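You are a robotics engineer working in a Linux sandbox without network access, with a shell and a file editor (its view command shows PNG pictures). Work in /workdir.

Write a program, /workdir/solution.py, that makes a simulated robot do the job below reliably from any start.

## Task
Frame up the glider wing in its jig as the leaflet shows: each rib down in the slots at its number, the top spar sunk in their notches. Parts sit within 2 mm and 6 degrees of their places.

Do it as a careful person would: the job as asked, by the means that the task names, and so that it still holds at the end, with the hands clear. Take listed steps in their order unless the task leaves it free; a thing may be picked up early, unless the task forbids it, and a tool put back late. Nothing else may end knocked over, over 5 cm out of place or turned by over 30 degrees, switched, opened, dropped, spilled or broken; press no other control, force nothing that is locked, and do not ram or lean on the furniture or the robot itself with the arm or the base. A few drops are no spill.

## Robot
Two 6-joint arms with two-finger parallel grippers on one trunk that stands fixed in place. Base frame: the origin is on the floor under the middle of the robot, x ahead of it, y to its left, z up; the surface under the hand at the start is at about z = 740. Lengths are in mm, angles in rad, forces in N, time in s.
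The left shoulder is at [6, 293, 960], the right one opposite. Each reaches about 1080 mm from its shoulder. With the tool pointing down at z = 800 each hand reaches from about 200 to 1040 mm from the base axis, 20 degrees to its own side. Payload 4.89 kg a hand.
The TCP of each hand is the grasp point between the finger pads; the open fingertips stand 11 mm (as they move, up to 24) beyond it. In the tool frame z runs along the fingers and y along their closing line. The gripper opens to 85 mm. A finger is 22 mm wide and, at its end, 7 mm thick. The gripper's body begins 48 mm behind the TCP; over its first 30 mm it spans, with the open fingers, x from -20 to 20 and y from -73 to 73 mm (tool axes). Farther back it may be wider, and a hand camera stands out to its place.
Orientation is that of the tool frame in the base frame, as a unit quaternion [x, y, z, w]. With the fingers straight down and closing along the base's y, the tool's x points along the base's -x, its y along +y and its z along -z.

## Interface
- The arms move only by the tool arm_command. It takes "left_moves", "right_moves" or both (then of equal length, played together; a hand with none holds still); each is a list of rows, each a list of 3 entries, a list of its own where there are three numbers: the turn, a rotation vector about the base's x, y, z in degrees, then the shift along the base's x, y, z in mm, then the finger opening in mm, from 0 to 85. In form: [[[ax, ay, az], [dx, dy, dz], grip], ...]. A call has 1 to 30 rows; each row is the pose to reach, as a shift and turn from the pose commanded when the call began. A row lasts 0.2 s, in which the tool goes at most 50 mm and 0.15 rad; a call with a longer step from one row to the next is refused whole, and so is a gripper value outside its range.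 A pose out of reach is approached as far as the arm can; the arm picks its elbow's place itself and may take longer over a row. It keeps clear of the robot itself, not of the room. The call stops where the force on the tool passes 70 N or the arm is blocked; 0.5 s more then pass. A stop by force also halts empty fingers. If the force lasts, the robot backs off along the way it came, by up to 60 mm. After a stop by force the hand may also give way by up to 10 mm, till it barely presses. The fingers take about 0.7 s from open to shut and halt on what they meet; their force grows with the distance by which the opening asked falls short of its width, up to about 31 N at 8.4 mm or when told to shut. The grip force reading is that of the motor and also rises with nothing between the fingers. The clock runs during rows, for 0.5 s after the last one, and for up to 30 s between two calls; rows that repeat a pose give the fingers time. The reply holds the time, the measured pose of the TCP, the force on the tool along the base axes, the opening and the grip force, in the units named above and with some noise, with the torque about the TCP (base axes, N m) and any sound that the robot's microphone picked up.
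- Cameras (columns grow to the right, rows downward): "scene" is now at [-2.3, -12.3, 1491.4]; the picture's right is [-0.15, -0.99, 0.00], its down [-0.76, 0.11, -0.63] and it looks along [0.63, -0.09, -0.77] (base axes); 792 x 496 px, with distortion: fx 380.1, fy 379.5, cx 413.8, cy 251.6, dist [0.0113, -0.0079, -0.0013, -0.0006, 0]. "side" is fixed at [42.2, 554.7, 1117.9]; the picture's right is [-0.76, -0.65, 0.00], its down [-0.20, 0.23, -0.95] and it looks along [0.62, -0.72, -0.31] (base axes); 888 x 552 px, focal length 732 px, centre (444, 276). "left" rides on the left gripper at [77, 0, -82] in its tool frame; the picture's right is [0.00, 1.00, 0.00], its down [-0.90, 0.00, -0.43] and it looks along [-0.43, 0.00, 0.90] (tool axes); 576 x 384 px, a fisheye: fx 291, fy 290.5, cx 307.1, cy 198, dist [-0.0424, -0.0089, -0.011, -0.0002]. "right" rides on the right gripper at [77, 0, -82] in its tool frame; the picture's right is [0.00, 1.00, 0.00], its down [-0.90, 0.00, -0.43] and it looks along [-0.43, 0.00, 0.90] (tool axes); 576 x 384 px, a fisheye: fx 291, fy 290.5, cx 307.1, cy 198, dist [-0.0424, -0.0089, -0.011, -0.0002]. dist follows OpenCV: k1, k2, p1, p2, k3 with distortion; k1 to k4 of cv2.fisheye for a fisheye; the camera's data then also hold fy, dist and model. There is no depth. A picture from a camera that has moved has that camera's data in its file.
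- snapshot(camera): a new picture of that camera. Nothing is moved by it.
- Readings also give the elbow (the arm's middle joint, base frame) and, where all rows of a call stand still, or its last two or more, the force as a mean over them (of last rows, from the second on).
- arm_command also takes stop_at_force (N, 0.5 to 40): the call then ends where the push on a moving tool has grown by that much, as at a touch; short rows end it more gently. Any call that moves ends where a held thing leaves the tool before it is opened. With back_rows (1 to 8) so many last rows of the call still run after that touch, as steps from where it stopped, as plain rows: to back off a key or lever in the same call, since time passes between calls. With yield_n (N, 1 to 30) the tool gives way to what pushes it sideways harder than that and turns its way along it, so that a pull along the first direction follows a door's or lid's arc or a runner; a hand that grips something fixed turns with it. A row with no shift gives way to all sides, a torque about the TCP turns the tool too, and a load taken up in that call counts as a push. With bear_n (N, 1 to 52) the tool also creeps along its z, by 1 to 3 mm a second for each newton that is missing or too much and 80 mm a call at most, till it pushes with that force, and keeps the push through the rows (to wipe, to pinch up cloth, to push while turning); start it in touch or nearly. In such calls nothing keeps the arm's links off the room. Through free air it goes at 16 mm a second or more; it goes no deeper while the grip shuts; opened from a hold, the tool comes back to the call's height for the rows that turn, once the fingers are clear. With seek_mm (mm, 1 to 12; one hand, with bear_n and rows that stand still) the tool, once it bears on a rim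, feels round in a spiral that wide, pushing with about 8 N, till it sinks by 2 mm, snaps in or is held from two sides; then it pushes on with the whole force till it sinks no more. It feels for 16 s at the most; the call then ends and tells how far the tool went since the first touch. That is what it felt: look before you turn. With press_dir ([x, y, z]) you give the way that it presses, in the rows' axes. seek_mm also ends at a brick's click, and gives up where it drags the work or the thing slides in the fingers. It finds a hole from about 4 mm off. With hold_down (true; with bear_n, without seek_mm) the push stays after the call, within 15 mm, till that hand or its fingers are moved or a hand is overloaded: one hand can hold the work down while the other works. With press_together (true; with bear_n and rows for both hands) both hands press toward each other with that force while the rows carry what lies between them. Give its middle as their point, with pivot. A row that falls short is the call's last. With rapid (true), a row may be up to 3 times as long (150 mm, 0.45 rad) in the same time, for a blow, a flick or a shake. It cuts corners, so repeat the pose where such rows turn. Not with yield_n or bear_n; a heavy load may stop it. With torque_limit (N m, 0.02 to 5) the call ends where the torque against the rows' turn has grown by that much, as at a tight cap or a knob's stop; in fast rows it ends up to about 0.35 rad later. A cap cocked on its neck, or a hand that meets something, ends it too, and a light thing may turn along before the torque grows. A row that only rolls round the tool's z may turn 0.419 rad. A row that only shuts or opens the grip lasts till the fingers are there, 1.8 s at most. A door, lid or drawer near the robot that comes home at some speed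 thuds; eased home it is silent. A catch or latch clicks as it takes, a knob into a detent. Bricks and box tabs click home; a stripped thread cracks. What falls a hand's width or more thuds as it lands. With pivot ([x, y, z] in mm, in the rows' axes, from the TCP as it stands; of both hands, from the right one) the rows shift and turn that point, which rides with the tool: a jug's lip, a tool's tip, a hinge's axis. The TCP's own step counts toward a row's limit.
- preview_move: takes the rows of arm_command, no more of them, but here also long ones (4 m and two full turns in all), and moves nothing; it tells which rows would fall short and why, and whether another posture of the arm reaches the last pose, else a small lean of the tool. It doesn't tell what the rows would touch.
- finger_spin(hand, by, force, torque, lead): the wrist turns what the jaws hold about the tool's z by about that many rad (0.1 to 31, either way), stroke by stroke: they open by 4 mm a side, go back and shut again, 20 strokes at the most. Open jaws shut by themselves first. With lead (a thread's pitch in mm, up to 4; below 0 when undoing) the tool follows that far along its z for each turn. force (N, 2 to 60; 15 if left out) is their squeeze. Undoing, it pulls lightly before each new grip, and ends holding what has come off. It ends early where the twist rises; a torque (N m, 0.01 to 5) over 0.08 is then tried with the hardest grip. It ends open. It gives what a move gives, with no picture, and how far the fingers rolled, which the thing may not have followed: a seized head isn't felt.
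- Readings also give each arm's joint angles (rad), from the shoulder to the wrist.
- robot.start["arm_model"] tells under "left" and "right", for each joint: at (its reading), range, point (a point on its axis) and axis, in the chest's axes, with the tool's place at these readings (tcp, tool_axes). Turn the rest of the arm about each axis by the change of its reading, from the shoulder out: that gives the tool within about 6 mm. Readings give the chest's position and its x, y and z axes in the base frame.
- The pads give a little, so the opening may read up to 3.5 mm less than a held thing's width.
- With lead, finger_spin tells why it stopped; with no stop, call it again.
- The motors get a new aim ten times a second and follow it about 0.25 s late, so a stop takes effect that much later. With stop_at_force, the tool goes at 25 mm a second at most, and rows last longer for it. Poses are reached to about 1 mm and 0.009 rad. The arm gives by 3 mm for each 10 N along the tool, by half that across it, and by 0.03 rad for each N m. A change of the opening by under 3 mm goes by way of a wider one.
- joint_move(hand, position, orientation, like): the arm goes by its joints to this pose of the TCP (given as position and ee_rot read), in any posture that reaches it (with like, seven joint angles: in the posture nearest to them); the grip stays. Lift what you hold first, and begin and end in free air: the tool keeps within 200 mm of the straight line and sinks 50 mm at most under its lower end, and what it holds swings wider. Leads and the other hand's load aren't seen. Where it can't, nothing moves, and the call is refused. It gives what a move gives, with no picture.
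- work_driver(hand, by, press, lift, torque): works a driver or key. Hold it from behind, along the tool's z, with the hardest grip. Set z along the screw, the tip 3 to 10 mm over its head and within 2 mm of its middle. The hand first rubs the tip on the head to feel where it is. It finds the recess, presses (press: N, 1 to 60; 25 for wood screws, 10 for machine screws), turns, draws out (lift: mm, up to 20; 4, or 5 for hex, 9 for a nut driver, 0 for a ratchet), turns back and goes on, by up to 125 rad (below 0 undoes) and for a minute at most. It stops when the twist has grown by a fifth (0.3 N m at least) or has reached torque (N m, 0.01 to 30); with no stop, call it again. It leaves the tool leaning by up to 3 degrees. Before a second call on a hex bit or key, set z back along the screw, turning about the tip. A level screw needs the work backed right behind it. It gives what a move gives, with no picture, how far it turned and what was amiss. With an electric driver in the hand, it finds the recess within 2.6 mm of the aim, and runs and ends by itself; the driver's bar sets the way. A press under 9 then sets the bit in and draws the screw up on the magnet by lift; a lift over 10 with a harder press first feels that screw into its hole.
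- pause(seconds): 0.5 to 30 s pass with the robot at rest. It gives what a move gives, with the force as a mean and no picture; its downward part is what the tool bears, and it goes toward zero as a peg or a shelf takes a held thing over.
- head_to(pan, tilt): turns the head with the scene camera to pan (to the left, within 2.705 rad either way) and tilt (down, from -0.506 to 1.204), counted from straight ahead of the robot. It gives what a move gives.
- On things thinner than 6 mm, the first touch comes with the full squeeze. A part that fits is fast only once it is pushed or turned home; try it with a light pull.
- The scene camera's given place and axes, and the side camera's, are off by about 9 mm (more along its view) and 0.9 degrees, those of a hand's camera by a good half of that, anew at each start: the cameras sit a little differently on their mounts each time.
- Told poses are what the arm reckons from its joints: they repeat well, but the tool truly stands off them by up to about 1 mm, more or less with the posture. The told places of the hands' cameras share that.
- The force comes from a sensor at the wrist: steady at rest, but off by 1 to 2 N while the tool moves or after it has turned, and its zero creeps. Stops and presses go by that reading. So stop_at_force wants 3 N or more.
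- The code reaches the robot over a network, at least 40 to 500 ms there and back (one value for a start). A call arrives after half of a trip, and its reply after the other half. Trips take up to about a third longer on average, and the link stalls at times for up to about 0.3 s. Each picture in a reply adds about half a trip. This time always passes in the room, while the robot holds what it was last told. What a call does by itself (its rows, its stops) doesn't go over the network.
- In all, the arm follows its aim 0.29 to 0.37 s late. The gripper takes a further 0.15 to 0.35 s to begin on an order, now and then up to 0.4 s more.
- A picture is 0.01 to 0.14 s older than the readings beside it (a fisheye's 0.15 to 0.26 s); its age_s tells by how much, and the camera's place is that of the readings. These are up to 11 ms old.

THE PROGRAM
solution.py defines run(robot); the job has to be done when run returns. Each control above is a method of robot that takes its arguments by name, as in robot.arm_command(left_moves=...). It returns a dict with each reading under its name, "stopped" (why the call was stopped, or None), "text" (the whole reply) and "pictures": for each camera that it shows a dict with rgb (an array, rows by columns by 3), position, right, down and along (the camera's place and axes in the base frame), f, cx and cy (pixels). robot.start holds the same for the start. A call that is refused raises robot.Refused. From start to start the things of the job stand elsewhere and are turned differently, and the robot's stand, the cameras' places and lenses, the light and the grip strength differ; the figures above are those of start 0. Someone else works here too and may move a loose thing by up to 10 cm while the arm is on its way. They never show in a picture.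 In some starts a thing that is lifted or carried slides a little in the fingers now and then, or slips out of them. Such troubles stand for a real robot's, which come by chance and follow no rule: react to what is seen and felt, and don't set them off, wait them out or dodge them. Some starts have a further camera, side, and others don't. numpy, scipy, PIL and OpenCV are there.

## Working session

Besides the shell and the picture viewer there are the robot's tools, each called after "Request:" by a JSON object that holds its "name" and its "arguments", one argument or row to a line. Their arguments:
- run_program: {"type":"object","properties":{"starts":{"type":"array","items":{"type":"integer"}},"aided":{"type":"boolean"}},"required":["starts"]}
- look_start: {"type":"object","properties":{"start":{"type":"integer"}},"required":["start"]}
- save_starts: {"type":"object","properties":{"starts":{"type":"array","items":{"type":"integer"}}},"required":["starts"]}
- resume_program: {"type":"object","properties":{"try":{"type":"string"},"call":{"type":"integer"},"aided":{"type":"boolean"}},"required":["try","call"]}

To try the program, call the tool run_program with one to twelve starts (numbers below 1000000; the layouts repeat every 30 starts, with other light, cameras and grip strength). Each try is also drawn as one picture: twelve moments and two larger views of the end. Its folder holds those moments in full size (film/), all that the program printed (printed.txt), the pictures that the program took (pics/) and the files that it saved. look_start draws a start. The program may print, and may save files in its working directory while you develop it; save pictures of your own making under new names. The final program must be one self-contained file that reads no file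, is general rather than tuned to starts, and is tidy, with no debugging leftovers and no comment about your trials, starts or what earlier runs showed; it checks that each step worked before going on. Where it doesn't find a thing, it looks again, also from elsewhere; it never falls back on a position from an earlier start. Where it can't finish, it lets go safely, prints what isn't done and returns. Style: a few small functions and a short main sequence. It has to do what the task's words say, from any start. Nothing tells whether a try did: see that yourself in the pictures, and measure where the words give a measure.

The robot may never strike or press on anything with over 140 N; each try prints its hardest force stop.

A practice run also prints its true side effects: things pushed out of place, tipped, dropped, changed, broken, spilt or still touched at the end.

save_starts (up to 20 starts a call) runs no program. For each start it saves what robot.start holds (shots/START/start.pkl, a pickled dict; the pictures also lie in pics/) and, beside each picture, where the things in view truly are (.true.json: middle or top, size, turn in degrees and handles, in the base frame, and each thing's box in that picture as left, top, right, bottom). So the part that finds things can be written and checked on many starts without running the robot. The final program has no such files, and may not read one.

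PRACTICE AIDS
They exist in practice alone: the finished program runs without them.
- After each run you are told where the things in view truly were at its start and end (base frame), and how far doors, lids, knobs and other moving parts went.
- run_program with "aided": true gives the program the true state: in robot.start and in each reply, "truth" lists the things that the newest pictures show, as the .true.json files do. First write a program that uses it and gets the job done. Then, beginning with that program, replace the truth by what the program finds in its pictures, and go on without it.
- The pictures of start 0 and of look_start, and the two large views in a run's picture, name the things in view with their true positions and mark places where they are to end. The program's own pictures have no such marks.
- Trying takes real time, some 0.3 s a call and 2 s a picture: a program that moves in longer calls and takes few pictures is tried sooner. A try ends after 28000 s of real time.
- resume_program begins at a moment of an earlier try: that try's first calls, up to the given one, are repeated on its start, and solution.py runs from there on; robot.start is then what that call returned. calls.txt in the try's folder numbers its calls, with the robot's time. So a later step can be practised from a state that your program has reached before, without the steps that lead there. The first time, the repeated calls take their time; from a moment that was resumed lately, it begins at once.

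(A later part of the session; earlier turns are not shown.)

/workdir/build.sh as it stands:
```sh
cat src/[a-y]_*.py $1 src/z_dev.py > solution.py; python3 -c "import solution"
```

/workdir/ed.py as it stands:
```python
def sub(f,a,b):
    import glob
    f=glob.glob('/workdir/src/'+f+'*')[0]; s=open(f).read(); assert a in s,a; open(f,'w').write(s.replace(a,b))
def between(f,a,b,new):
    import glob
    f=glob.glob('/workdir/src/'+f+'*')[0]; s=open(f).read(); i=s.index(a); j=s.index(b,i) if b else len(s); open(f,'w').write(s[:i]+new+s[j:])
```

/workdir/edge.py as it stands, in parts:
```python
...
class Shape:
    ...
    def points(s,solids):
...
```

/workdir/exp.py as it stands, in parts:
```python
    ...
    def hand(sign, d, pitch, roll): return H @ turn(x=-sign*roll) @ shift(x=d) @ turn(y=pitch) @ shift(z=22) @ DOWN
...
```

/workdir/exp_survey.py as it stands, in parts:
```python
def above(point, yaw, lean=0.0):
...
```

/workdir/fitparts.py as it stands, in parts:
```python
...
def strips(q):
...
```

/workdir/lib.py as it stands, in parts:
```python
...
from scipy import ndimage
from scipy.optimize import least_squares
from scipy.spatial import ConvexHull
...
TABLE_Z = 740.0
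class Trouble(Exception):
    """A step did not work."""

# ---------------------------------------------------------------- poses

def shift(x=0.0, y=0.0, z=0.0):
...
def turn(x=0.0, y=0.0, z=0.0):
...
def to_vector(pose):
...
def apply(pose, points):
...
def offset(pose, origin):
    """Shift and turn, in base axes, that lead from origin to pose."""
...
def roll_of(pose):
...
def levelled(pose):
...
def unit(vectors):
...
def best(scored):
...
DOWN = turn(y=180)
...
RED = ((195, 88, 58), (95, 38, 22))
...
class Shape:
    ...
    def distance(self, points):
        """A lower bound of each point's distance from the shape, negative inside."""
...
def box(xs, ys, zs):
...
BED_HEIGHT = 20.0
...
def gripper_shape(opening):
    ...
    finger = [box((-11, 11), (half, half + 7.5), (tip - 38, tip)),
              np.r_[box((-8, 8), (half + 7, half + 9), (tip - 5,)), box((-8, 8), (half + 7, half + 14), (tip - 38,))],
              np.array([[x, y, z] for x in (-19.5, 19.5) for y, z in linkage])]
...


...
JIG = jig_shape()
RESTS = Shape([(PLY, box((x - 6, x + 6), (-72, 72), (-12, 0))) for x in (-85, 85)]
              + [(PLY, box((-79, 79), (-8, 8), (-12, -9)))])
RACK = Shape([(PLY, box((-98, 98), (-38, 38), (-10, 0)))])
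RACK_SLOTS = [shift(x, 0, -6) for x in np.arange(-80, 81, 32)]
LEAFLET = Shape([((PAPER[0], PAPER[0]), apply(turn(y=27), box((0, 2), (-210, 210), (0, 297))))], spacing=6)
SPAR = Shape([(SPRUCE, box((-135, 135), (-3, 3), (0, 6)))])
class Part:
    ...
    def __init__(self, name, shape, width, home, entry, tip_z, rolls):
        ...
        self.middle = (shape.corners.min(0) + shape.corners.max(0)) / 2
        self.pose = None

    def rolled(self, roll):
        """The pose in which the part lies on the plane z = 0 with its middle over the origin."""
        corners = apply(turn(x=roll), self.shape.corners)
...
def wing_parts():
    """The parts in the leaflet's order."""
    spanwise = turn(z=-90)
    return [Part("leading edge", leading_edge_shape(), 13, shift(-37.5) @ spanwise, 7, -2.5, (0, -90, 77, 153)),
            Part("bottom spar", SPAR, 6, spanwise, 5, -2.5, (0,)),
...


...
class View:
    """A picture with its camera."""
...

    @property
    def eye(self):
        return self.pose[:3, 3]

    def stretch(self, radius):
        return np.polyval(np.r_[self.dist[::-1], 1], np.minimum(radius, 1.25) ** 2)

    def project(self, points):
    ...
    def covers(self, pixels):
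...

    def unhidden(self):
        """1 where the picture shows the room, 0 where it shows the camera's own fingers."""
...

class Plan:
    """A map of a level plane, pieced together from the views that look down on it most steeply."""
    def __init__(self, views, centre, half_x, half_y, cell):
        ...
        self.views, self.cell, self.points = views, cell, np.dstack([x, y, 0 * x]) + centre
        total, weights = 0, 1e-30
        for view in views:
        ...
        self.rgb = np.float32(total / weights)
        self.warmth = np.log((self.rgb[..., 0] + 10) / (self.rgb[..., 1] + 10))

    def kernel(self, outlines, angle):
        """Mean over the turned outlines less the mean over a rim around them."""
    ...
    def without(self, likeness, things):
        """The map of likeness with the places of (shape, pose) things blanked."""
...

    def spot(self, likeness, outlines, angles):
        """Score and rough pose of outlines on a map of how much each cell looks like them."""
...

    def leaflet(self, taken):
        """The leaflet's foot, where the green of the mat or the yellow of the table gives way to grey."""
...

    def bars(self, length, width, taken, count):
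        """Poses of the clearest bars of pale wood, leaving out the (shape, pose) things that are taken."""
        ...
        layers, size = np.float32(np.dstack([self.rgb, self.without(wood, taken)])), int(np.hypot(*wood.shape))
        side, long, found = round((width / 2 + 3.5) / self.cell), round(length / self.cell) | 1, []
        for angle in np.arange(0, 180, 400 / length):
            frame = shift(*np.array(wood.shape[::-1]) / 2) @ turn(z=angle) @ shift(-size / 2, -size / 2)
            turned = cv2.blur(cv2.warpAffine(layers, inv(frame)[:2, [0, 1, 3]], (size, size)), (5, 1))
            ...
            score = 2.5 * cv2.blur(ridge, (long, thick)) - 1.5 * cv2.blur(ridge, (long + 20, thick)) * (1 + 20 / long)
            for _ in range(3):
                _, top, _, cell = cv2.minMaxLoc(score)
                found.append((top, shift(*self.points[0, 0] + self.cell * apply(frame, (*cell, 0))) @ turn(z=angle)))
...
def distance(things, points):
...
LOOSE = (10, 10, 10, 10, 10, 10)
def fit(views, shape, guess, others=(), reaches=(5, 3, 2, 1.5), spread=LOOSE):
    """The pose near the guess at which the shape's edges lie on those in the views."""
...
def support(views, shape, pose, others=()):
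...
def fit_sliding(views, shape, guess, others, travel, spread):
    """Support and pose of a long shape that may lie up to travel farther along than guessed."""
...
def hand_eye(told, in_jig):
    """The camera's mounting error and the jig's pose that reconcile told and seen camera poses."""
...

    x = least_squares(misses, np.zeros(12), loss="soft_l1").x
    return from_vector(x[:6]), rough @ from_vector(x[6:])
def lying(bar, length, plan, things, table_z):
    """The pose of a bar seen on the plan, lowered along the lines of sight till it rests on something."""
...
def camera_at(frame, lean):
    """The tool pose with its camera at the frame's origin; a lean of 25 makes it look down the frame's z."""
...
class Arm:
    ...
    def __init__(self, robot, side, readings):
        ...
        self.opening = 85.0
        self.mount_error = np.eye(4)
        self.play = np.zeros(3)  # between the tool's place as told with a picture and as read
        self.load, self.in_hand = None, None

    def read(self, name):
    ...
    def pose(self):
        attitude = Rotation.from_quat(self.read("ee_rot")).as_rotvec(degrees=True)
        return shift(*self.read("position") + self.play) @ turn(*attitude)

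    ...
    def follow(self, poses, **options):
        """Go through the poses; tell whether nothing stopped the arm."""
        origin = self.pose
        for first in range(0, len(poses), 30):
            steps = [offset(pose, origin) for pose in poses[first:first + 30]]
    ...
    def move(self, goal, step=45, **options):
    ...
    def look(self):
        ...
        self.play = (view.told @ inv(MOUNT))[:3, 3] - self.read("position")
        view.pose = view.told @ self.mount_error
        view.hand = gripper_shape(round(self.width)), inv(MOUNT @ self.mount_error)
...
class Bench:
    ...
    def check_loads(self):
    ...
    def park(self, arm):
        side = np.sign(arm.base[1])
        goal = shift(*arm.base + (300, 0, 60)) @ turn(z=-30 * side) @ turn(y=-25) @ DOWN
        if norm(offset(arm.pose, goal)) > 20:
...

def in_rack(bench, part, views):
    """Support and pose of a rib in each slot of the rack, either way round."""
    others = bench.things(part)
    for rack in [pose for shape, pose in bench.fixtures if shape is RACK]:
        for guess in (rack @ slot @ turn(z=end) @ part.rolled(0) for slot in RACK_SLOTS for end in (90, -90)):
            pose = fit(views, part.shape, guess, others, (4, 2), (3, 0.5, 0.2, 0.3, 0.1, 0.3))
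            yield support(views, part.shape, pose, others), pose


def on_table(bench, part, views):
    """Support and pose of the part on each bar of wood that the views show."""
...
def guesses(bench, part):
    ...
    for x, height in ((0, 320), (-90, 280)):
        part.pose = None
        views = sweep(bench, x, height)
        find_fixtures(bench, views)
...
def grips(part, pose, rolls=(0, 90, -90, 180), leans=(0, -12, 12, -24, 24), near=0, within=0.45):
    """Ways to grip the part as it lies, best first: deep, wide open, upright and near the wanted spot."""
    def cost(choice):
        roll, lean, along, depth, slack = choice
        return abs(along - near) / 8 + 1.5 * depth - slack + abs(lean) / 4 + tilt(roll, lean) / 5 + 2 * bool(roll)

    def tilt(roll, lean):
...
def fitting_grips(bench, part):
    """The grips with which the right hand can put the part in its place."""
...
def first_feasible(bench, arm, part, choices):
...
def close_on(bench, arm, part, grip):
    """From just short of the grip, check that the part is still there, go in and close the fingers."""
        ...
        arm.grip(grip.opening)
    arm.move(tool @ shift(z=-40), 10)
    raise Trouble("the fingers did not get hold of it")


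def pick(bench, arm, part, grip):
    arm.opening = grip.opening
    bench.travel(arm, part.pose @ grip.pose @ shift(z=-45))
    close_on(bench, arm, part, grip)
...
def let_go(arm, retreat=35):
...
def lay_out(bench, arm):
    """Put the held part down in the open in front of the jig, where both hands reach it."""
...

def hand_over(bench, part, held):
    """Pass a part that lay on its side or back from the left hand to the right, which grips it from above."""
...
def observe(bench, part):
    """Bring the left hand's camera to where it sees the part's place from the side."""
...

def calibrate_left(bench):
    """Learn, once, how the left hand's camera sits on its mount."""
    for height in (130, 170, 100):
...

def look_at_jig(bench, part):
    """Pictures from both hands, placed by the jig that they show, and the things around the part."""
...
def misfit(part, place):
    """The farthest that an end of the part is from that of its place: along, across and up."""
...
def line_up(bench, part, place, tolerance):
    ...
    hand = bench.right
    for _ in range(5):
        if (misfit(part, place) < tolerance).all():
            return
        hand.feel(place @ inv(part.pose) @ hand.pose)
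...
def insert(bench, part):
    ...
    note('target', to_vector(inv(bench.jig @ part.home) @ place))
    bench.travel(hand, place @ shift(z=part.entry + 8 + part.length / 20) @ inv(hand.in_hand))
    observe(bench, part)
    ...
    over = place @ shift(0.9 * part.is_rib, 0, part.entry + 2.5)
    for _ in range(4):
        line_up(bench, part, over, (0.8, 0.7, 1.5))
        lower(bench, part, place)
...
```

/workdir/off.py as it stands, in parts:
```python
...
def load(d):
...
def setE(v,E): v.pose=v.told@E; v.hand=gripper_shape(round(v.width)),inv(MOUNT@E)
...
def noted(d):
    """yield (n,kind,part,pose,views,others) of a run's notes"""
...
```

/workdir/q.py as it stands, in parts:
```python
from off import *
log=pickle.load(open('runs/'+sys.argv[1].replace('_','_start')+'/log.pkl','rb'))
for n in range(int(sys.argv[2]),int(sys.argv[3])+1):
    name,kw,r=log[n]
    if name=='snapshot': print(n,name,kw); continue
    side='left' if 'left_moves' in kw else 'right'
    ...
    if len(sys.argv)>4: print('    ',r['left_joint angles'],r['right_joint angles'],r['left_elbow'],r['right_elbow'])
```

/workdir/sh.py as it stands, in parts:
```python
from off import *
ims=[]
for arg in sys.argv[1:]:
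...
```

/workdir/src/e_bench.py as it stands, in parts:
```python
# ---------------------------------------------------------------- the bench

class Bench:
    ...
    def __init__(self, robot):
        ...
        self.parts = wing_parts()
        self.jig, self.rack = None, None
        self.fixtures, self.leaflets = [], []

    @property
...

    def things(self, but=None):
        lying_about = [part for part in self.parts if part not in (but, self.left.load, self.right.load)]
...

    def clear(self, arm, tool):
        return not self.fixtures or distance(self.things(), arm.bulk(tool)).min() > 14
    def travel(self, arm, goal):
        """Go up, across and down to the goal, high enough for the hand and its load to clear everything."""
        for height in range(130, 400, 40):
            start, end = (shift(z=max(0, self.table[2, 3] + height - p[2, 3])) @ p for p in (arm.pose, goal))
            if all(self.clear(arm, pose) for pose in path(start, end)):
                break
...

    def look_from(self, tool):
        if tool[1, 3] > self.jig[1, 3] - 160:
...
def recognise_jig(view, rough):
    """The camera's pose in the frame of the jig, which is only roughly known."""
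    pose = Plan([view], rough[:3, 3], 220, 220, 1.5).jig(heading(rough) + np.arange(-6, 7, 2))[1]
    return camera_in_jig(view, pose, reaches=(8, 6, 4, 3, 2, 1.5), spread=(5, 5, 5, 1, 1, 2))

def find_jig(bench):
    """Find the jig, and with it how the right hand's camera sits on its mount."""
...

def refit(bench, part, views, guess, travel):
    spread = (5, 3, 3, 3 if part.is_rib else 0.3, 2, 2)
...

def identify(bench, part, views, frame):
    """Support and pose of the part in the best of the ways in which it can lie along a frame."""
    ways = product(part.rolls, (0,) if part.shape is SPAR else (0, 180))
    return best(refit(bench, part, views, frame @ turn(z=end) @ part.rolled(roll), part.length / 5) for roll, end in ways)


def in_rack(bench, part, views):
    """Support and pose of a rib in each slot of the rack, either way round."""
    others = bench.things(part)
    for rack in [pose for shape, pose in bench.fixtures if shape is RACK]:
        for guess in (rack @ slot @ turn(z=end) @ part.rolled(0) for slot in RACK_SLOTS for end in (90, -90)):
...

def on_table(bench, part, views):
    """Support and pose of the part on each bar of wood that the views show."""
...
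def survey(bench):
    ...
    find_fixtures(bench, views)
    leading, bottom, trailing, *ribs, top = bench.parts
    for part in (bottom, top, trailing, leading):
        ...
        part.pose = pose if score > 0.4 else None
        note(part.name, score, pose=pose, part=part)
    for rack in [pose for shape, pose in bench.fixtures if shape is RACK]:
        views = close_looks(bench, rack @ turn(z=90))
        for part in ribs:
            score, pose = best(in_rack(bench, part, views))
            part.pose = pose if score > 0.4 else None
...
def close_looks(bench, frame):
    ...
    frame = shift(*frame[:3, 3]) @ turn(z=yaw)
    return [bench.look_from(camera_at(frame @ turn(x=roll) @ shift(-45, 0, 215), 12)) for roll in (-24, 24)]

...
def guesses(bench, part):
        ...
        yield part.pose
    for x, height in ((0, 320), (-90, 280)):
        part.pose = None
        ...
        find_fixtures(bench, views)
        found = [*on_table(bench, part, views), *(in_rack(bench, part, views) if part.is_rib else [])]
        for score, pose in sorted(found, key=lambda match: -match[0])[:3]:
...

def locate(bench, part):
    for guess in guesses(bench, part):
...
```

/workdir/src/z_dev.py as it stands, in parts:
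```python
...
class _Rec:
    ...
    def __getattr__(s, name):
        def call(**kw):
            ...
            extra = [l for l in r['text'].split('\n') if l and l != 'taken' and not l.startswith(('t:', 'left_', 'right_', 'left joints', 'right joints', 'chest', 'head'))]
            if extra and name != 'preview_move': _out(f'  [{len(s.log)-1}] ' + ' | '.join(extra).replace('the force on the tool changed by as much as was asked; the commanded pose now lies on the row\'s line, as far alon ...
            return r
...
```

```bash
cd /workdir && python3 q.py 012_22 42 47 1 | cut -c1-220;  python3 q.py 012_22 56 57 | cut -c1-200; python3 q.py 012_22 78 79 | cut -c1-200; python3 sh.py 012_22:41,55,77; grep -A1 -E "^== (12|13|14|22|29|7|26|17|0|21|27) " summ.txt | grep leading; grep -E "^==|leaflet" summ.txt | cut -c1-90 | grep -B1 leaflet | grep -v "^--" | paste - - | awk '{print $2, $(NF-10),$(NF-9),$(NF-8),$(NF-7),$(NF-6),$(NF-5),$(NF-4),$(NF-3)}'
```

```text
42 arm_command right 30 t 129.1 L [360.3, 420.0, 1021.0] R [741.7, -73.4, 850.3] F [1.3, -2.0, -1.5] [4.4, 5.0, 0.3] w 17.2 None
     [-0.901, -0.855, 0.0, 2.442, 1.656, 1.138, -1.408] [0.293, 0.782, 0.0, 1.234, 2.012, 1.567, 1.766] [-134.1, 164.0, 1238.8] [345.0, -326.9, 1261.1]
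43 arm_command right 3 t 130.4 L [360.3, 420.0, 1021.0] R [741.7, -73.4, 809.9] F [1.4, -1.9, -1.1] [4.5, 5.0, 0.2] w 17.2 None
     [-0.901, -0.855, 0.0, 2.442, 1.656, 1.138, -1.408] [0.293, 0.829, 0.0, 1.264, 2.089, 1.567, 1.766] [-134.1, 164.0, 1238.8] [358.1, -323.1, 1246.9]
44 snapshot {'camera': 'right'}
45 arm_command right 3 t 132.0 L [360.3, 420.0, 1021.0] R [742.4, -73.3, 787.1] F [1.6, -1.7, -1.2] [4.2, 4.6, 0.2] w 17.2 None
     [-0.901, -0.855, 0.0, 2.442, 1.656, 1.138, -1.408] [0.293, 0.857, 0.0, 1.278, 2.136, 1.571, 1.775] [-134.1, 164.0, 1238.8] [364.9, -319.9, 1237.9]
46 arm_command right 6 t 134.0 L [360.3, 420.0, 1021.0] R [742.5, -73.4, 769.5] F [1.8, -1.7, -1.4] [0.5, 0.0, 1.4] w 17.2 stopped in row 6 (right hand): the force on the tool changed by as much as was asked; the command
     [-0.901, -0.855, 0.0, 2.442, 1.656, 1.138, -1.408] [0.293, 0.883, 0.0, 1.276, 2.155, 1.567, 1.766] [-134.1, 164.0, 1238.8] [373.1, -319.0, 1230.1]
47 arm_command right 5 t 135.7 L [360.3, 420.0, 1020.9] R [742.6, -73.3, 805.0] F [1.9, -1.9, -1.2] [0.6, -0.1, -0.6] w 17.2 None
     [-0.901, -0.855, 0.0, 2.442, 1.656, 1.138, -1.408] [0.293, 0.836, 0.0, 1.262, 2.096, 1.567, 1.766] [-134.1, 164.0, 1238.8] [360.0, -322.1, 1245.0]
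56 arm_command right 3 t 159.8 L [360.3, 420.0, 1021.0] R [743.7, -83.6, 788.0] F [1.5, -1.9, -1.7] [-0.2, 0.5, 0.8] w 20.0 None
57 arm_command right 6 t 161.8 L [360.3, 420.0, 1021.0] R [743.5, -82.3, 769.5] F [1.6, -1.8, -1.7] [0.0, 0.6, 1.1] w 20.0 stopped in row 6 (right hand): the force on the tool changed by as much as wa
78 arm_command right 3 t 216.5 L [360.3, 420.0, 1021.0] R [743.4, -83.7, 787.7] F [1.4, -1.7, -1.7] [0.2, 0.2, 0.7] w 20.3 None
79 arm_command right 6 t 218.5 L [360.3, 420.0, 1021.0] R [744.0, -82.7, 769.6] F [1.4, -1.8, -1.8] [0.3, -0.5, 0.4] w 20.3 stopped in row 6 (right hand): the force on the tool changed by as much as w
    leading edge strip [561.0, -84.0, 759.0] [270.0, 13.0, 14.0] 173.0 0 [752.0, 767.0] {}
    leading edge strip [563.0, 86.0, 758.0] [270.0, 13.0, 14.0] 176.0 5 [740.0, 776.0] {}
    leading edge strip [793.0, -94.0, 756.0] [270.0, 13.0, 14.0] 71.0 10 [740.0, 772.0] {}
    leading edge strip [763.0, -87.0, 759.0] [270.0, 13.0, 14.0] 83.0 0 [752.0, 767.0] {}
    leading edge strip [733.0, -46.0, 757.0] [270.0, 13.0, 14.0] -107.0 13 [740.0, 774.0] {}
    leading edge strip [686.0, -44.0, 759.0] [270.0, 13.0, 14.0] -3.0 0 [752.0, 767.0] {}
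    leading edge strip [601.0, 32.0, 754.0] [270.0, 13.0, 14.0] 169.0 77 [740.0, 768.0] {}
    leading edge strip [738.0, -24.0, 747.0] [270.0, 13.0, 14.0] -85.0 0 [740.0, 755.0] {}
    leading edge strip [461.0, -144.0, 754.0] [270.0, 13.0, 14.0] 56.0 5 [740.0, 768.0] {}
    leading edge strip [532.0, 71.0, 746.0] [270.0, 13.0, 14.0] -178.0 90 [740.0, 753.0] {}
    leading edge strip [770.0, -103.0, 747.0] [270.0, 13.0, 14.0] -88.0 0 [740.0, 755.0] {}
1 [901.0, -238.0, 873.0] [420.0, 193.0, 265.0] -94.0 0
3 [873.0, -169.0, 873.0] [420.0, 193.0, 265.0] -92.0 0
5 [883.0, -142.0, 873.0] [420.0, 193.0, 265.0] -92.0 0
6 [872.0, -214.0, 873.0] [420.0, 193.0, 265.0] -95.0 0
7 [878.0, -214.0, 873.0] [420.0, 193.0, 265.0] -90.0 0
8 [844.0, -173.0, 873.0] [420.0, 193.0, 265.0] -94.0 0
9 [833.0, -185.0, 873.0] [420.0, 193.0, 265.0] -89.0 0
10 [910.0, -48.0, 873.0] [420.0, 193.0, 265.0] -88.0 0
14 [894.0, -54.0, 873.0] [420.0, 193.0, 265.0] -90.0 0
15 [844.0, -207.0, 873.0] [420.0, 193.0, 265.0] -84.0 0
18 [882.0, -138.0, 873.0] [420.0, 193.0, 265.0] -93.0 0
19 [877.0, -144.0, 873.0] [420.0, 193.0, 265.0] -88.0 0
22 [899.0, -27.0, 873.0] [420.0, 193.0, 265.0] -95.0 0
25 [879.0, -187.0, 873.0] [420.0, 193.0, 265.0] -83.0 0
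26 [851.0, -128.0, 873.0] [420.0, 193.0, 265.0] -91.0 0
27 [897.0, -131.0, 873.0] [420.0, 193.0, 265.0] -95.0 0
29 [917.0, -66.0, 873.0] [420.0, 193.0, 265.0] -91.0 0
```

View /workdir/pics/a.png

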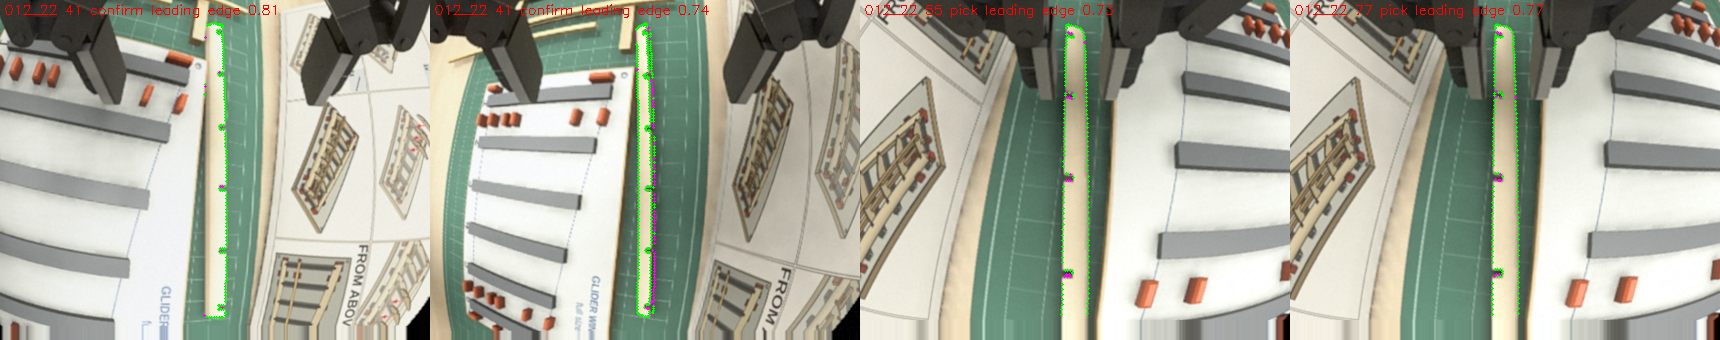

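```bash
cd /workdir && cp -r src src_012 && cat > e1.py <<'E'
from ed import *
sub('b_','np.r_[box((-8, 8), (half + 7, half + 9), (tip - 5,)), box((-8, 8), (half + 7, half + 14), (tip - 38,))],','box((-8, 8), (half + 7, half + 14), (tip - 38, tip - 6)),')
sub('b_','(0, -90, 77, 153)','(0, -90, 153)')
sub('b_','''        self.pose = None

    def rolled''','''        self.pose = None
        self.missed = []  # the spots along it at which a grip has failed

    def rolled''')
# pictures
between('c_see','    def unhidden(self)','class Plan','''    def unhidden(self, things):
        """0 where the picture shows the things or the camera's own fingers, 1 elsewhere."""
        mask = np.ones(self.rgb.shape[:2], np.float32)

        def blank(corners, rim):
            hull = cv2.convexHull(np.int32(self.project(corners)))
            cv2.polylines(cv2.fillConvexPoly(mask, hull, 0), [hull], True, 0, 2 * rim)

        for _, corners in self.hand[0].solids[:6] if self.hand else []:
            blank(apply(self.pose @ self.hand[1], corners), 6)
        for shape, pose in things:
            for piece in np.array_split(shape.points[shape.points[:, 0].argsort()], 6):
                blank(apply(pose, piece), 2)
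        return mask

    def sample(self, points, hiding=()):
        """The colours seen at a grid of points, and whether each is in sight."""
        pixels = np.float32(self.project(points))
        return (cv2.remap(self.rgb, pixels, None, cv2.INTER_LINEAR),
                cv2.remap(self.unhidden(hiding), pixels, None, cv2.INTER_NEAREST) * self.covers(pixels))


''')
between('c_see','        total, weights = 0, 1e-30','        self.warmth','''        colours, seen = zip(*(view.sample(self.points) for view in views))
        weights = np.array(seen) * [unit(view.eye - self.points)[..., 2] ** 60 for view in views]
        self.weights = weights / (weights.sum(0) + 1e-30)
        self.rgb = np.float32((self.weights[..., None] * colours).sum(0))
''')
between('c_see','    def spot(','    def leaflet(','''    def spot(self, likeness, outlines, angles, reach=np.inf):
        """Score and rough pose of outlines on a map of how much each cell looks like them."""
        found, near = [], np.uint8(norm(self.points - self.points.mean((0, 1)), axis=2) < reach)
        for angle in angles:
            _, score, _, cell = cv2.minMaxLoc(cv2.filter2D(np.float32(likeness), -1, self.kernel(outlines, angle)), near)
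            found.append((score, shift(*self.points[cell[::-1]]) @ turn(z=angle)))
        return best(found)

    def jig(self, angles=range(0, 360, 3), reach=np.inf):
        blocks = [corners for colours, corners in JIG.solids if colours is RED]
        return self.spot(np.interp(self.warmth, (0.2, 0.6), (0, 1)), blocks, angles, reach)

    def stand(self, shape, taken, angles):
        bare = self.without(np.interp(self.warmth, (-0.2, 0.05), (0, 1)), taken)
        return self.spot(bare, [corners for _, corners in shape.solids[:2]], angles)

''')
between('c_see','    def bars(','        side, long','''    def wood(self, taken):
        """How much each cell looks like pale wood, leaving out the things that are taken."""
        warm = np.interp(self.warmth, (-0.1, -0.02, 0.3, 0.45), (0, 1, 1, 0))
        return self.without(warm * np.interp(self.rgb[..., 0], (90, 130), (0, 1)), taken)

    def changes(self, earlier, taken):
        """How much each cell differs from earlier views from the same places, leaving out the things that are taken."""
        total = 0
        for view, before, weight in zip(self.views, earlier, self.weights):
            (now, free), (then, _) = view.sample(self.points, taken), before.sample(self.points)
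            then *= np.median(((now + 1) / (then + 1))[free > 0], axis=0)
            gap = np.maximum(now - cv2.dilate(then, None), cv2.erode(then, None) - now).max(2)
            total += weight * free * np.interp(gap, (6, 24), (0, 1))
        return total

    def bars(self, likeness, length, width, count):
        """Poses of the clearest bars on a map of likeness."""
        layers, size = np.float32(np.dstack([self.rgb, likeness])), int(np.hypot(*likeness.shape))
''')
sub('c_see','np.array(wood.shape[::-1])','np.array(likeness.shape[::-1])')
sub('c_zfit','loss="soft_l1"','loss="cauchy", f_scale=2')
# arm
sub('d_','''        self.mount_error = np.eye(4)
''','''        self.mount_error = np.eye(4)
        self.frame = np.eye(4)  # corrects the poses that the arm reckons from its joints
''')
sub('d_','return shift(*self.read("position")','return self.frame @ shift(*self.read("position")')
sub('d_','''        origin = self.pose
        for first''','''        origin, *poses = inv(self.frame) @ [self.pose, *poses]
        for first''')
sub('d_','view.pose = view.told @ self.mount_error','view.pose = self.frame @ view.told @ self.mount_error')
# bench
sub('e_','''        self.jig, self.rack = None, None
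        self.fixtures, self.leaflets = [], []
''','''        self.jig = shift(z=TABLE_Z + BED_HEIGHT)
        self.fixtures, self.leaflets = [], []
        self.first_views, self.first_places = [], []
''')
between('e_','    def things(','    def clear(','''    def loose(self, but=None):
        lying_about = [part for part in self.parts if part not in (but, self.left.load, self.right.load)]
        return [(part.shape, part.pose) for part in lying_about if part.pose is not None]

    def things(self, but=None):
        return self.fixtures + self.leaflets + self.loose(but)

''')
sub('e_','range(130, 400, 40)','range(100, 400, 30)')
sub('e_','''to clear everything."""
''','''to clear everything."""
        if norm(offset(arm.pose, goal)) < 3 and abs(arm.width - arm.opening) < 3:
            return
''')
between('e_','    def look_from(','# ------','''    def make_way(self, arm, tool):
        """Park the other arm unless it is well clear on its own side."""
        other = self.left if arm is self.right else self.right
        if np.sign(other.base[1]) * (other.pose - tool)[1, 3] < 250 or other is self.right:
            self.park(other)

    def look_from(self, arm, tool):
        self.make_way(arm, tool)
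        arm.opening = 85
        while not self.clear(arm, tool):
            tool = shift(x=-10, z=15) @ tool
        self.travel(arm, tool)
        return arm.look()

    def park(self, arm):
        side = np.sign(arm.base[1])
        self.travel(arm, shift(*arm.base + (310, 0, 60)) @ turn(z=-30 * side) @ turn(y=-25) @ DOWN)


''')
sub('e_','np.arange(-6, 7, 2))[1]','np.arange(-6, 7, 2), 90)[1]')
between('e_','def find_jig(','def refit(','''def calibrate(bench, arm, rough):
    """Look at the jig from several sides to learn how the arm's camera sits; tell where the arm finds the jig."""
    told, seen = [], []
    for yaw, roll, height in ((0, 0, 190), (90, 0, 120), (0, 30, 120), (0, -30, 120), (-90, 0, 120), (-45, 20, 150)):
        view = bench.look_from(arm, shift(*rough[:3, 3] + (0, 0, height)) @ turn(z=yaw) @ turn(x=roll) @ DOWN)
        in_jig = recognise_jig(view, rough)
        if in_jig is not None:
            told, seen, rough = [*told, view.told], [*seen, in_jig], levelled(view.told @ inv(in_jig))
        if len(told) == 5:
            break
    if len(told) < 4:
        return None
    arm.mount_error, jig = hand_eye(told, seen)
    note('jig', arm.side, len(told), to_vector(jig), to_vector(arm.mount_error))
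    return jig


def find_jig(bench):
    """Find the jig, and make both arms agree on where it stands."""
    bench.park(bench.left)
    for rough in glimpse_jig(bench.robot):
        by_right = calibrate(bench, bench.right, rough)
        if by_right is not None:
            bench.jig = levelled(by_right)
            by_left = calibrate(bench, bench.left, bench.jig)
            if by_left is not None:
                bench.right.frame, bench.left.frame = bench.jig @ inv(by_right), bench.jig @ inv(by_left)
                bench.fixtures = [(JIG, bench.jig)]
                return
    raise Trouble("the jig is not to be seen")


def sweep(bench, x=0, height=320):
    """Pictures of the whole work area from above."""
    bench.park(bench.left)
    spots = [apply(bench.table, (x, y, height)) for y in np.linspace(-310, 310, 6)]
    return [bench.look_from(bench.right, camera_at(shift(*spot) @ turn(z=-90), 25)) for spot in spots]


def find_fixtures(bench, views):
    """Find the leaflet, the rack of ribs and the rests under the strips."""
    earlier, bench.fixtures = bench.fixtures, bench.fixtures[:1]
    plan = Plan(views, apply(bench.table, (0, 0, 11)), 330, 480, 2)
    for shape in (RACK, RESTS):
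        rough = [plan.stand(shape, bench.fixtures, range(first, first + 60, 3))[1] for first in (-30, 30, 90)]
        poses = [fit(views, shape, pose, bench.fixtures, (10, 8, 5, 3, 2), (8, 8, 1, 0.02, 0.02, 3)) for pose in rough]
        poses += [pose for known, pose in earlier if known is shape]
        score, pose = best((support(views, shape, pose, bench.things()), pose) for pose in poses)
        note('stand', *[support(views, shape, pose, bench.things()) for pose in poses])
        if score > 0.3:
            bench.fixtures.append((shape, pose))
    score, pose = Plan(views, apply(bench.table, (100, 0, 0)), 330, 500, 3).leaflet(bench.fixtures)
    bench.leaflets = [(LEAFLET, pose)] if score > 0.25 else []
    note('fixtures', score, *[to_vector(inv(bench.jig) @ p)[[0, 1, 2, 5]] for _, p in bench.things()[1:4]])


''')
between('e_','def identify(','def in_rack(','''def identify(bench, part, views, frame):
    """Support and pose of the part in the best of the ways in which it can lie along a frame; upright is likeliest."""
    found = []
    for roll, end in product(part.rolls, (0,) if part.shape is SPAR else (0, 180)):
        score, pose = refit(bench, part, views, frame @ turn(z=end) @ part.rolled(roll), part.length / 5)
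        found.append((score - 0.04 * bool(roll), pose))
    return best(found)


''')
between('e_','def on_table(','    leading, bottom','''def on_table(bench, part, views, earlier=()):
    """Support and pose of the part on each bar of wood that the views show, or each that is new since earlier ones."""
    plan = Plan(views, apply(bench.table, (0, 0, 16)), 360, 480, 1.5)
    likeness = plan.changes(earlier, bench.first_places + bench.loose(part)) if earlier else plan.wood(bench.loose(part))
    for bar in plan.bars(likeness, part.length, 15 if part.is_rib else part.width, 4):
        frame = lying(bar, part.length, plan, bench.things(part), bench.table[2, 3])
        nearest = sorted(views, key=lambda view: norm(view.eye - frame[:3, 3]))[:3]
        yield identify(bench, part, nearest, frame)


def survey(bench):
    """Find where everything lies."""
    views = bench.first_views = sweep(bench)
    find_fixtures(bench, views)
''')
sub('e_','''            note(part.name, score, pose=pose, part=part)


def close_looks''','''            note(part.name, score, pose=pose, part=part)
    bench.first_places = bench.loose()


def close_looks''')
sub('e_','bench.look_from(camera_at(frame @','bench.look_from(bench.right, camera_at(frame @')
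sub('e_','for x, height in ((0, 320), (-90, 280)):','for x, height, earlier in ((0, 320, bench.first_views), (-90, 280, ()), (40, 300, ())):')
sub('e_','*on_table(bench, part, views), *','*on_table(bench, part, views, earlier), *')
between('e_','def locate(',None,'''def is_another_rib(bench, part, views, score, pose):
    """Whether a longer or shorter rib fits the views better."""
    rivals = [other for other in bench.parts if other.is_rib and 1 < abs(other.length - part.length) < 20]
    centre = apply(pose, part.middle)
    for other in bench.parts:
        if other is not part and other.pose is not None and other.is_rib:
            if norm(apply(inv(other.pose), centre) - other.middle) < 20 and distance([(other.shape, other.pose)], [centre]) < 1.5:
                return True
    return any(refit(bench, other, views, pose, 14)[0] > score + 0.03 for other in rivals if other.pose is None)


def locate(bench, part):
    for guess in guesses(bench, part):
        score, pose = confirm(bench, part, guess)
        if score > 0.45:
            part.pose = pose
            return
    raise Trouble("it is not to be seen")
''')
E
python3 e1.py; sed -n '/^def confirm/,/^def guesses/p' src/e_bench.py
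```

```text
def confirm(bench, part, guess):
    """Look closely where the part is thought to lie; tell its support and pose."""
    frame = guess @ inv(part.rolled(roll_of(guess)))
    views = close_looks(bench, frame)
    found = [refit(bench, part, views, guess, 10), identify(bench, part, views, frame)]
    note('confirm', part.name, found[0][0], found[1][0], pose=best(found)[1], part=part, views=views)
    return best(found)


def guesses(bench, part):
```

```bash
cd /workdir && cat > t8.py <<'E'
from off import *
P=wing_parts()[3:9]
for d in sys.argv[1:]:
    for n,kind,part,pose,views,others in noted('runs/'+d.replace('_','_start')):
        if kind=='confirm' and part.is_rib:
            t=time.time()
            print(d,n,part.name,np.array([fit_sliding(views,o.shape,pose,others,14,(5,3,3,3,2,2))[0] for o in P]),round(time.time()-t,1))
E
OMP_NUM_THREADS=1 python3 t8.py 012_27 012_21 012_8
```

```text
012_27 196 rib 1 [0.7  0.63 0.63 0.57 0.52 0.53] 0.5
012_27 223 rib 2 [0.55 0.64 0.56 0.56 0.5  0.47] 0.5
012_27 250 rib 3 [0.54 0.64 0.66 0.59 0.55 0.52] 0.5
012_27 274 rib 4 [0.42 0.47 0.53 0.66 0.61 0.54] 0.5
012_27 298 rib 5 [0.4  0.44 0.47 0.51 0.67 0.58] 0.5
012_27 322 rib 6 [0.42 0.42 0.45 0.47 0.55 0.67] 0.5
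012_21 189 rib 1 [0.83 0.72 0.71 0.69 0.64 0.65] 0.5
012_21 219 rib 2 [0.61 0.78 0.67 0.64 0.6  0.55] 0.5
012_21 243 rib 3 [0.62 0.71 0.83 0.71 0.71 0.62] 0.5
012_21 273 rib 4 [0.5  0.57 0.66 0.8  0.69 0.6 ] 0.5
012_21 297 rib 5 [0.57 0.55 0.63 0.68 0.82 0.68] 0.5
012_21 321 rib 6 [0.5  0.52 0.53 0.57 0.61 0.75] 0.4
012_8 130 rib 1 [0.76 0.67 0.64 0.64 0.59 0.6 ] 0.5
012_8 149 rib 1 [0.62 0.57 0.51 0.48 0.52 0.56] 0.5
012_8 172 rib 1 [0.27 0.24 0.25 0.25 0.27 0.31] 0.5
012_8 176 rib 1 [0.41 0.28 0.28 0.34 0.31 0.28] 0.5
012_8 180 rib 1 [0.47 0.27 0.37 0.1  0.26 0.35] 0.6
012_8 197 rib 1 [0.33 0.32 0.3  0.35 0.34 0.34] 0.6
012_8 201 rib 1 [0.42 0.41 0.5  0.47 0.45 0.55] 0.4
012_8 205 rib 1 [0.5  0.81 0.66 0.54 0.53 0.5 ] 0.4
012_8 233 rib 1 [0.66 0.66 0.53 0.53 0.43 0.43] 0.7
012_8 267 rib 1 [0.7  0.69 0.55 0.51 0.45 0.48] 0.7
```

```bash
cd /workdir && cat > e2.py <<'E'
from ed import *
sub('a_','from scipy.optimize import least_squares','from scipy.optimize import least_squares, linear_sum_assignment')
between('e_','def in_rack(','def on_table(','''def in_rack(bench, part, views):
    """Support and pose of a rib in each slot of the rack."""
    others = bench.things(part)
    for rack, slot in product(bench.racks, RACK_SLOTS):
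        ways = [rack @ slot @ turn(z=end) @ part.rolled(0) for end in (90, -90)]
        poses = [fit(views, part.shape, guess, others, (5, 3, 1.5), (2, 1, 0.5, 0.5, 0.2, 0.3)) for guess in ways]
        yield best((support(views, part.shape, pose, others), pose) for pose in poses)


''')
sub('e_','''    def loose(self''','''    @property
    def racks(self):
        return [pose for shape, pose in self.fixtures if shape is RACK]

    def loose(self''')
between('e_','''    for rack in [pose for shape, pose in bench.fixtures if shape is RACK]:
        views = close''','    bench.first_places = bench.loose()','''    for rack in bench.racks:
        views = close_looks(bench, rack @ turn(z=90))
        matches = [list(in_rack(bench, part, views)) for part in ribs]
        scores = np.array([[score for score, _ in row] for row in matches])
        note('rack', '\\n' + str(scores.round(2)))
        for rib, slot in zip(*linear_sum_assignment(scores, maximize=True)):
            ribs[rib].pose = matches[rib][slot][1] if scores[rib, slot] > 0.4 else None
            note(ribs[rib].name, scores[rib, slot], pose=matches[rib][slot][1], part=ribs[rib])
''')
between('e_','def confirm(','def guesses(','''def mistaken(bench, part, views, score, pose):
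    """Whether what looks like this rib is another one, which fits better or is known to lie there."""
    for other in bench.parts:
        if part.is_rib and other.is_rib and other is not part:
            rival, place = refit(bench, other, views, pose, 14)
            known = other.pose is not None and misfit(other, place).max() < 3
            if rival > score + (-0.1 if known else 0.08):
                return True
    return False


def confirm(bench, part, guess):
    """Look closely where the part is thought to lie; tell its pose, or None if it is not there."""
    frame = guess @ inv(part.rolled(roll_of(guess)))
    part.pose = guess
    views = close_looks(bench, frame)
    part.pose = None
    score, pose = best([refit(bench, part, views, guess, 10), identify(bench, part, views, frame)])
    note('confirm', part.name, score, pose=pose, part=part, views=views)
    return pose if score > 0.45 and not mistaken(bench, part, views, score, pose) else None


''')
between('e_','def is_another_rib(',None,'''def locate(bench, part):
    for guess in guesses(bench, part):
        part.pose = confirm(bench, part, guess)
        if part.pose is not None:
            return
    raise Trouble("it is not to be seen")
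''')
sub('e_','''        part.pose = None
        views = sweep(bench, x''','''        views = sweep(bench, x''')
# work
sub('f_','''        return abs(along - near) / 8 + 1.5 * depth - slack + abs(lean) / 4 + tilt(roll, lean) / 5 + 2 * bool(roll)
''','''        upright = abs(lean) / 4 + tilt(roll, lean) / 5 + 2 * bool(roll)
        return upright + abs(along - near) / 8 + 1.5 * depth - slack + 6 * sum(abs(along - x) < 25 for x in part.missed)
''')
sub('f_','''    arm.move(tool @ shift(z=-40), 10)
    raise''','''    arm.move(tool @ shift(z=-40), 10)
    part.missed.append(grip.along)
    raise''')
sub('f_','''    arm.opening = grip.opening
    bench.travel(arm, part.pose''','''    bench.make_way(arm, part.pose @ grip.pose)
    arm.opening = grip.opening
    bench.travel(arm, part.pose''')
between('f_','def hand_over(','# -------','''def grip_beside(bench, part, held):
    """A grip for fitting the part that keeps clear of the fingers that hold it."""
    return next((grip for grip in fitting_grips(bench, part) if abs(grip.along - held.along) >= 30), None)


def hand_over(bench, part, held):
    """Pass a part that lay on its side or back from the left hand to the right, which grips it from above."""
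    left, right = bench.arms
    grip, roll = grip_beside(bench, part, held), roll_of(DOWN @ left.in_hand)
    pose = shift(360 + abs(roll), -20, 1000) @ turn(z=-50 if roll > 0 else 130) @ turn(x=roll / 2) @ shift(*-part.middle)
    bench.travel(left, pose @ held.pose)
    note('present', roll, offset(left.pose @ left.in_hand, pose), left.read('joint angles'))
    views, right.opening = [], 85
    for side in (-45, 45):
        bench.travel(right, pose @ grip.pose @ shift(0, side, -115))
        views.append(right.look())
    guesses = [left.pose @ left.in_hand @ shift(*part.middle) @ turn(x=twist) @ shift(*-part.middle) for twist in (0, -20, 20)]
    score, part.pose = best(fit_sliding(views, part.shape, guess, [left.solid], 10, LOOSE) for guess in guesses)
    note('offered', score, to_vector(inv(guesses[0]) @ part.pose), pose=part.pose, part=part, views=views)
    right.opening = grip.opening + 8
    try:
        right.move(part.pose @ grip.pose @ shift(z=-45), 25)
        close_on(bench, right, part, grip._replace(opening=right.opening))
        note('taken', right.read('joint angles'), right.read('force'))
        let_go(left, 100)
    finally:
        right.move(right.pose @ shift(z=-80), 25)
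    bench.park(left)


def take(bench, part):
    """Get the part into the right hand, held so that it can go into its place; or lay it out for that."""
    left, right = bench.arms
    if abs(roll_of(part.pose)) < 45:
        grip = first_feasible(bench, right, part, fitting_grips(bench, part))
        if grip:
            return pick(bench, right, part, grip)
    elif apply(part.pose, part.middle)[1] > bench.jig[1, 3] - 200:
        sideways = grips(part, part.pose, (90, -90, 180), near=-25)
        grip = first_feasible(bench, left, part, (grip for grip in sideways if abs(grip.along) >= 20))
        if grip and grip_beside(bench, part, grip):
            pick(bench, left, part, grip)
            return hand_over(bench, part, grip)
    for arm in (right, left):
        grip = first_feasible(bench, arm, part, grips(part, part.pose))
        if grip:
            pick(bench, arm, part, grip)
            return lay_out(bench, arm)
    raise Trouble("neither hand can grip it where it lies")


''')
between('f_','def calibrate_left(','def look_at_jig(','')
sub('f_','        calibrate_left(bench)\n','')
sub('f_','''    bench.travel(hand, place @ shift(z=part.entry''','''    if hand.pose[1, 3] < place[1, 3] - 100:
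        observe(bench, part)
    bench.travel(hand, place @ shift(z=part.entry''')
sub('f_','''    for _ in range(4):
        line_up''','''    for _ in range(3):
        line_up''')
sub('f_','''    for _ in range(5):
        try:
            for arm''','''    for _ in range(7):
        try:
            bench.check_loads()
            for arm''')
sub('z_',"if extra and name","extra = [l for l in extra if not l.startswith('stops so far') and 'joint 3 at its end' not in l]\n            if extra and name")
E
python3 e2.py; sh build.sh; cat > t9.py <<'E'
from off import *
class B(Bench):
    def __init__(s): 
        s.parts=wing_parts(); s.left=s.right=type('A',(),{'load':None}); s.leaflets=[]
for d in sys.argv[1:]:
    log,V=load('runs/'+d.replace('_','_start'))
    sc=View(log[2][2]['pictures']['scene']); score,rough=Plan([sc], (650, 0, TABLE_Z + BED_HEIGHT), 450, 750, 3).jig()
    told,seen=[],[]
    for v in V[:5]:
        ij=recognise_jig(v,rough)
        told.append(v.told);seen.append(ij);rough=levelled(v.told@inv(ij))
    E,jig=hand_eye(told,seen); b=B(); b.jig=levelled(jig); F=b.jig@inv(jig); b.fixtures=[(JIG,b.jig)]
    for v in V: setE(v,E); v.pose=F@v.pose
    import lib; lib.note=lambda *a,**k: print(*[round(x,2) if isinstance(x,float) else x for x in a])
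    t=time.time();find_fixtures(b,V[5:11]); t1=time.time()
    S=np.array([[s for s,_ in in_rack(b,p,V[11:13])] for p in b.parts[3:9]]); r,c=linear_sum_assignment(S,maximize=True)
    print(d,c,round(t1-t,1),round(time.time()-t1,1)); print(S[:,c])
E
OMP_NUM_THREADS=1 python3 t9.py 012_27 012_21 012_8 010_0
```

```text
stand 0.83 0.4 0.4
stand 0.65 0.3 0.35
fixtures 0.47 [  32.98 -263.4   -10.      0.01] [ 31.36 245.05  -8.24   0.12] [214.06 -34.81 -20.    -3.9 ]
012_27 [3 0 5 1 4 2] 1.8 1.7
[[0.64 0.38 0.36 0.26 0.27 0.27]
 [0.58 0.57 0.38 0.24 0.23 0.24]
 [0.35 0.54 0.8  0.33 0.26 0.25]
 [0.32 0.31 0.72 0.65 0.29 0.22]
 [0.27 0.3  0.38 0.41 0.71 0.38]
 [0.32 0.31 0.38 0.37 0.53 0.67]]
stand 0.9 0.29 0.29
stand 0.7 0.22 0.27
fixtures 0.54 [  32.09 -261.32   -8.91    0.03] [ 32.18 245.43  -8.18  -0.  ] [171.99 -11.06 -20.    -3.05]
012_21 [3 0 5 1 4 2] 1.8 1.7
[[0.82 0.64 0.34 0.22 0.26 0.21]
 [0.43 0.73 0.68 0.34 0.28 0.25]
 [0.43 0.4  0.8  0.58 0.28 0.25]
 [0.36 0.42 0.43 0.79 0.67 0.23]
 [0.28 0.33 0.4  0.42 0.84 0.54]
 [0.28 0.32 0.35 0.37 0.44 0.73]]
stand 0.87 0.14 0.36
stand 0.78 0.31 0.18
fixtures 0.51 [  31.87 -261.65   -9.55   -0.07] [ 31.81 245.14  -8.36  -0.01] [156.97 -77.02 -20.    -4.02]
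012_8 [3 0 5 1 4 2] 1.9 1.9
[[0.75 0.62 0.32 0.25 0.27 0.26]
 [0.44 0.73 0.51 0.3  0.29 0.22]
 [0.36 0.38 0.67 0.5  0.3  0.23]
 [0.33 0.35 0.37 0.7  0.39 0.21]
 [0.31 0.37 0.35 0.45 0.72 0.35]
 [0.26 0.34 0.31 0.36 0.4  0.69]]
stand 0.86 0.24 0.25
stand 0.7 0.18 0.28
fixtures 0.47 [  32.19 -262.09   -9.66   -0.04] [ 31.72 244.95  -7.97   0.05] [199.01 -13.9  -20.    -6.94]
010_0 [3 0 5 1 4 2] 1.7 1.8
[[0.65 0.43 0.36 0.25 0.29 0.27]
 [0.57 0.6  0.65 0.25 0.22 0.24]
 [0.42 0.44 0.71 0.4  0.25 0.23]
 [0.32 0.36 0.61 0.67 0.3  0.22]
 [0.27 0.34 0.35 0.41 0.69 0.37]
 [0.27 0.32 0.33 0.33 0.59 0.66]]
```

```bash
cd /workdir && python3 - <<'E'
from ed import *
sub('e_','(310, 0, 60)','(300, 0, 60)')
sub('e_','''        if score > 0.3:
            bench.fixtures''','''        if score > 0.45:
            bench.fixtures''')
E
sh build.sh
```

```text
(no output)
```

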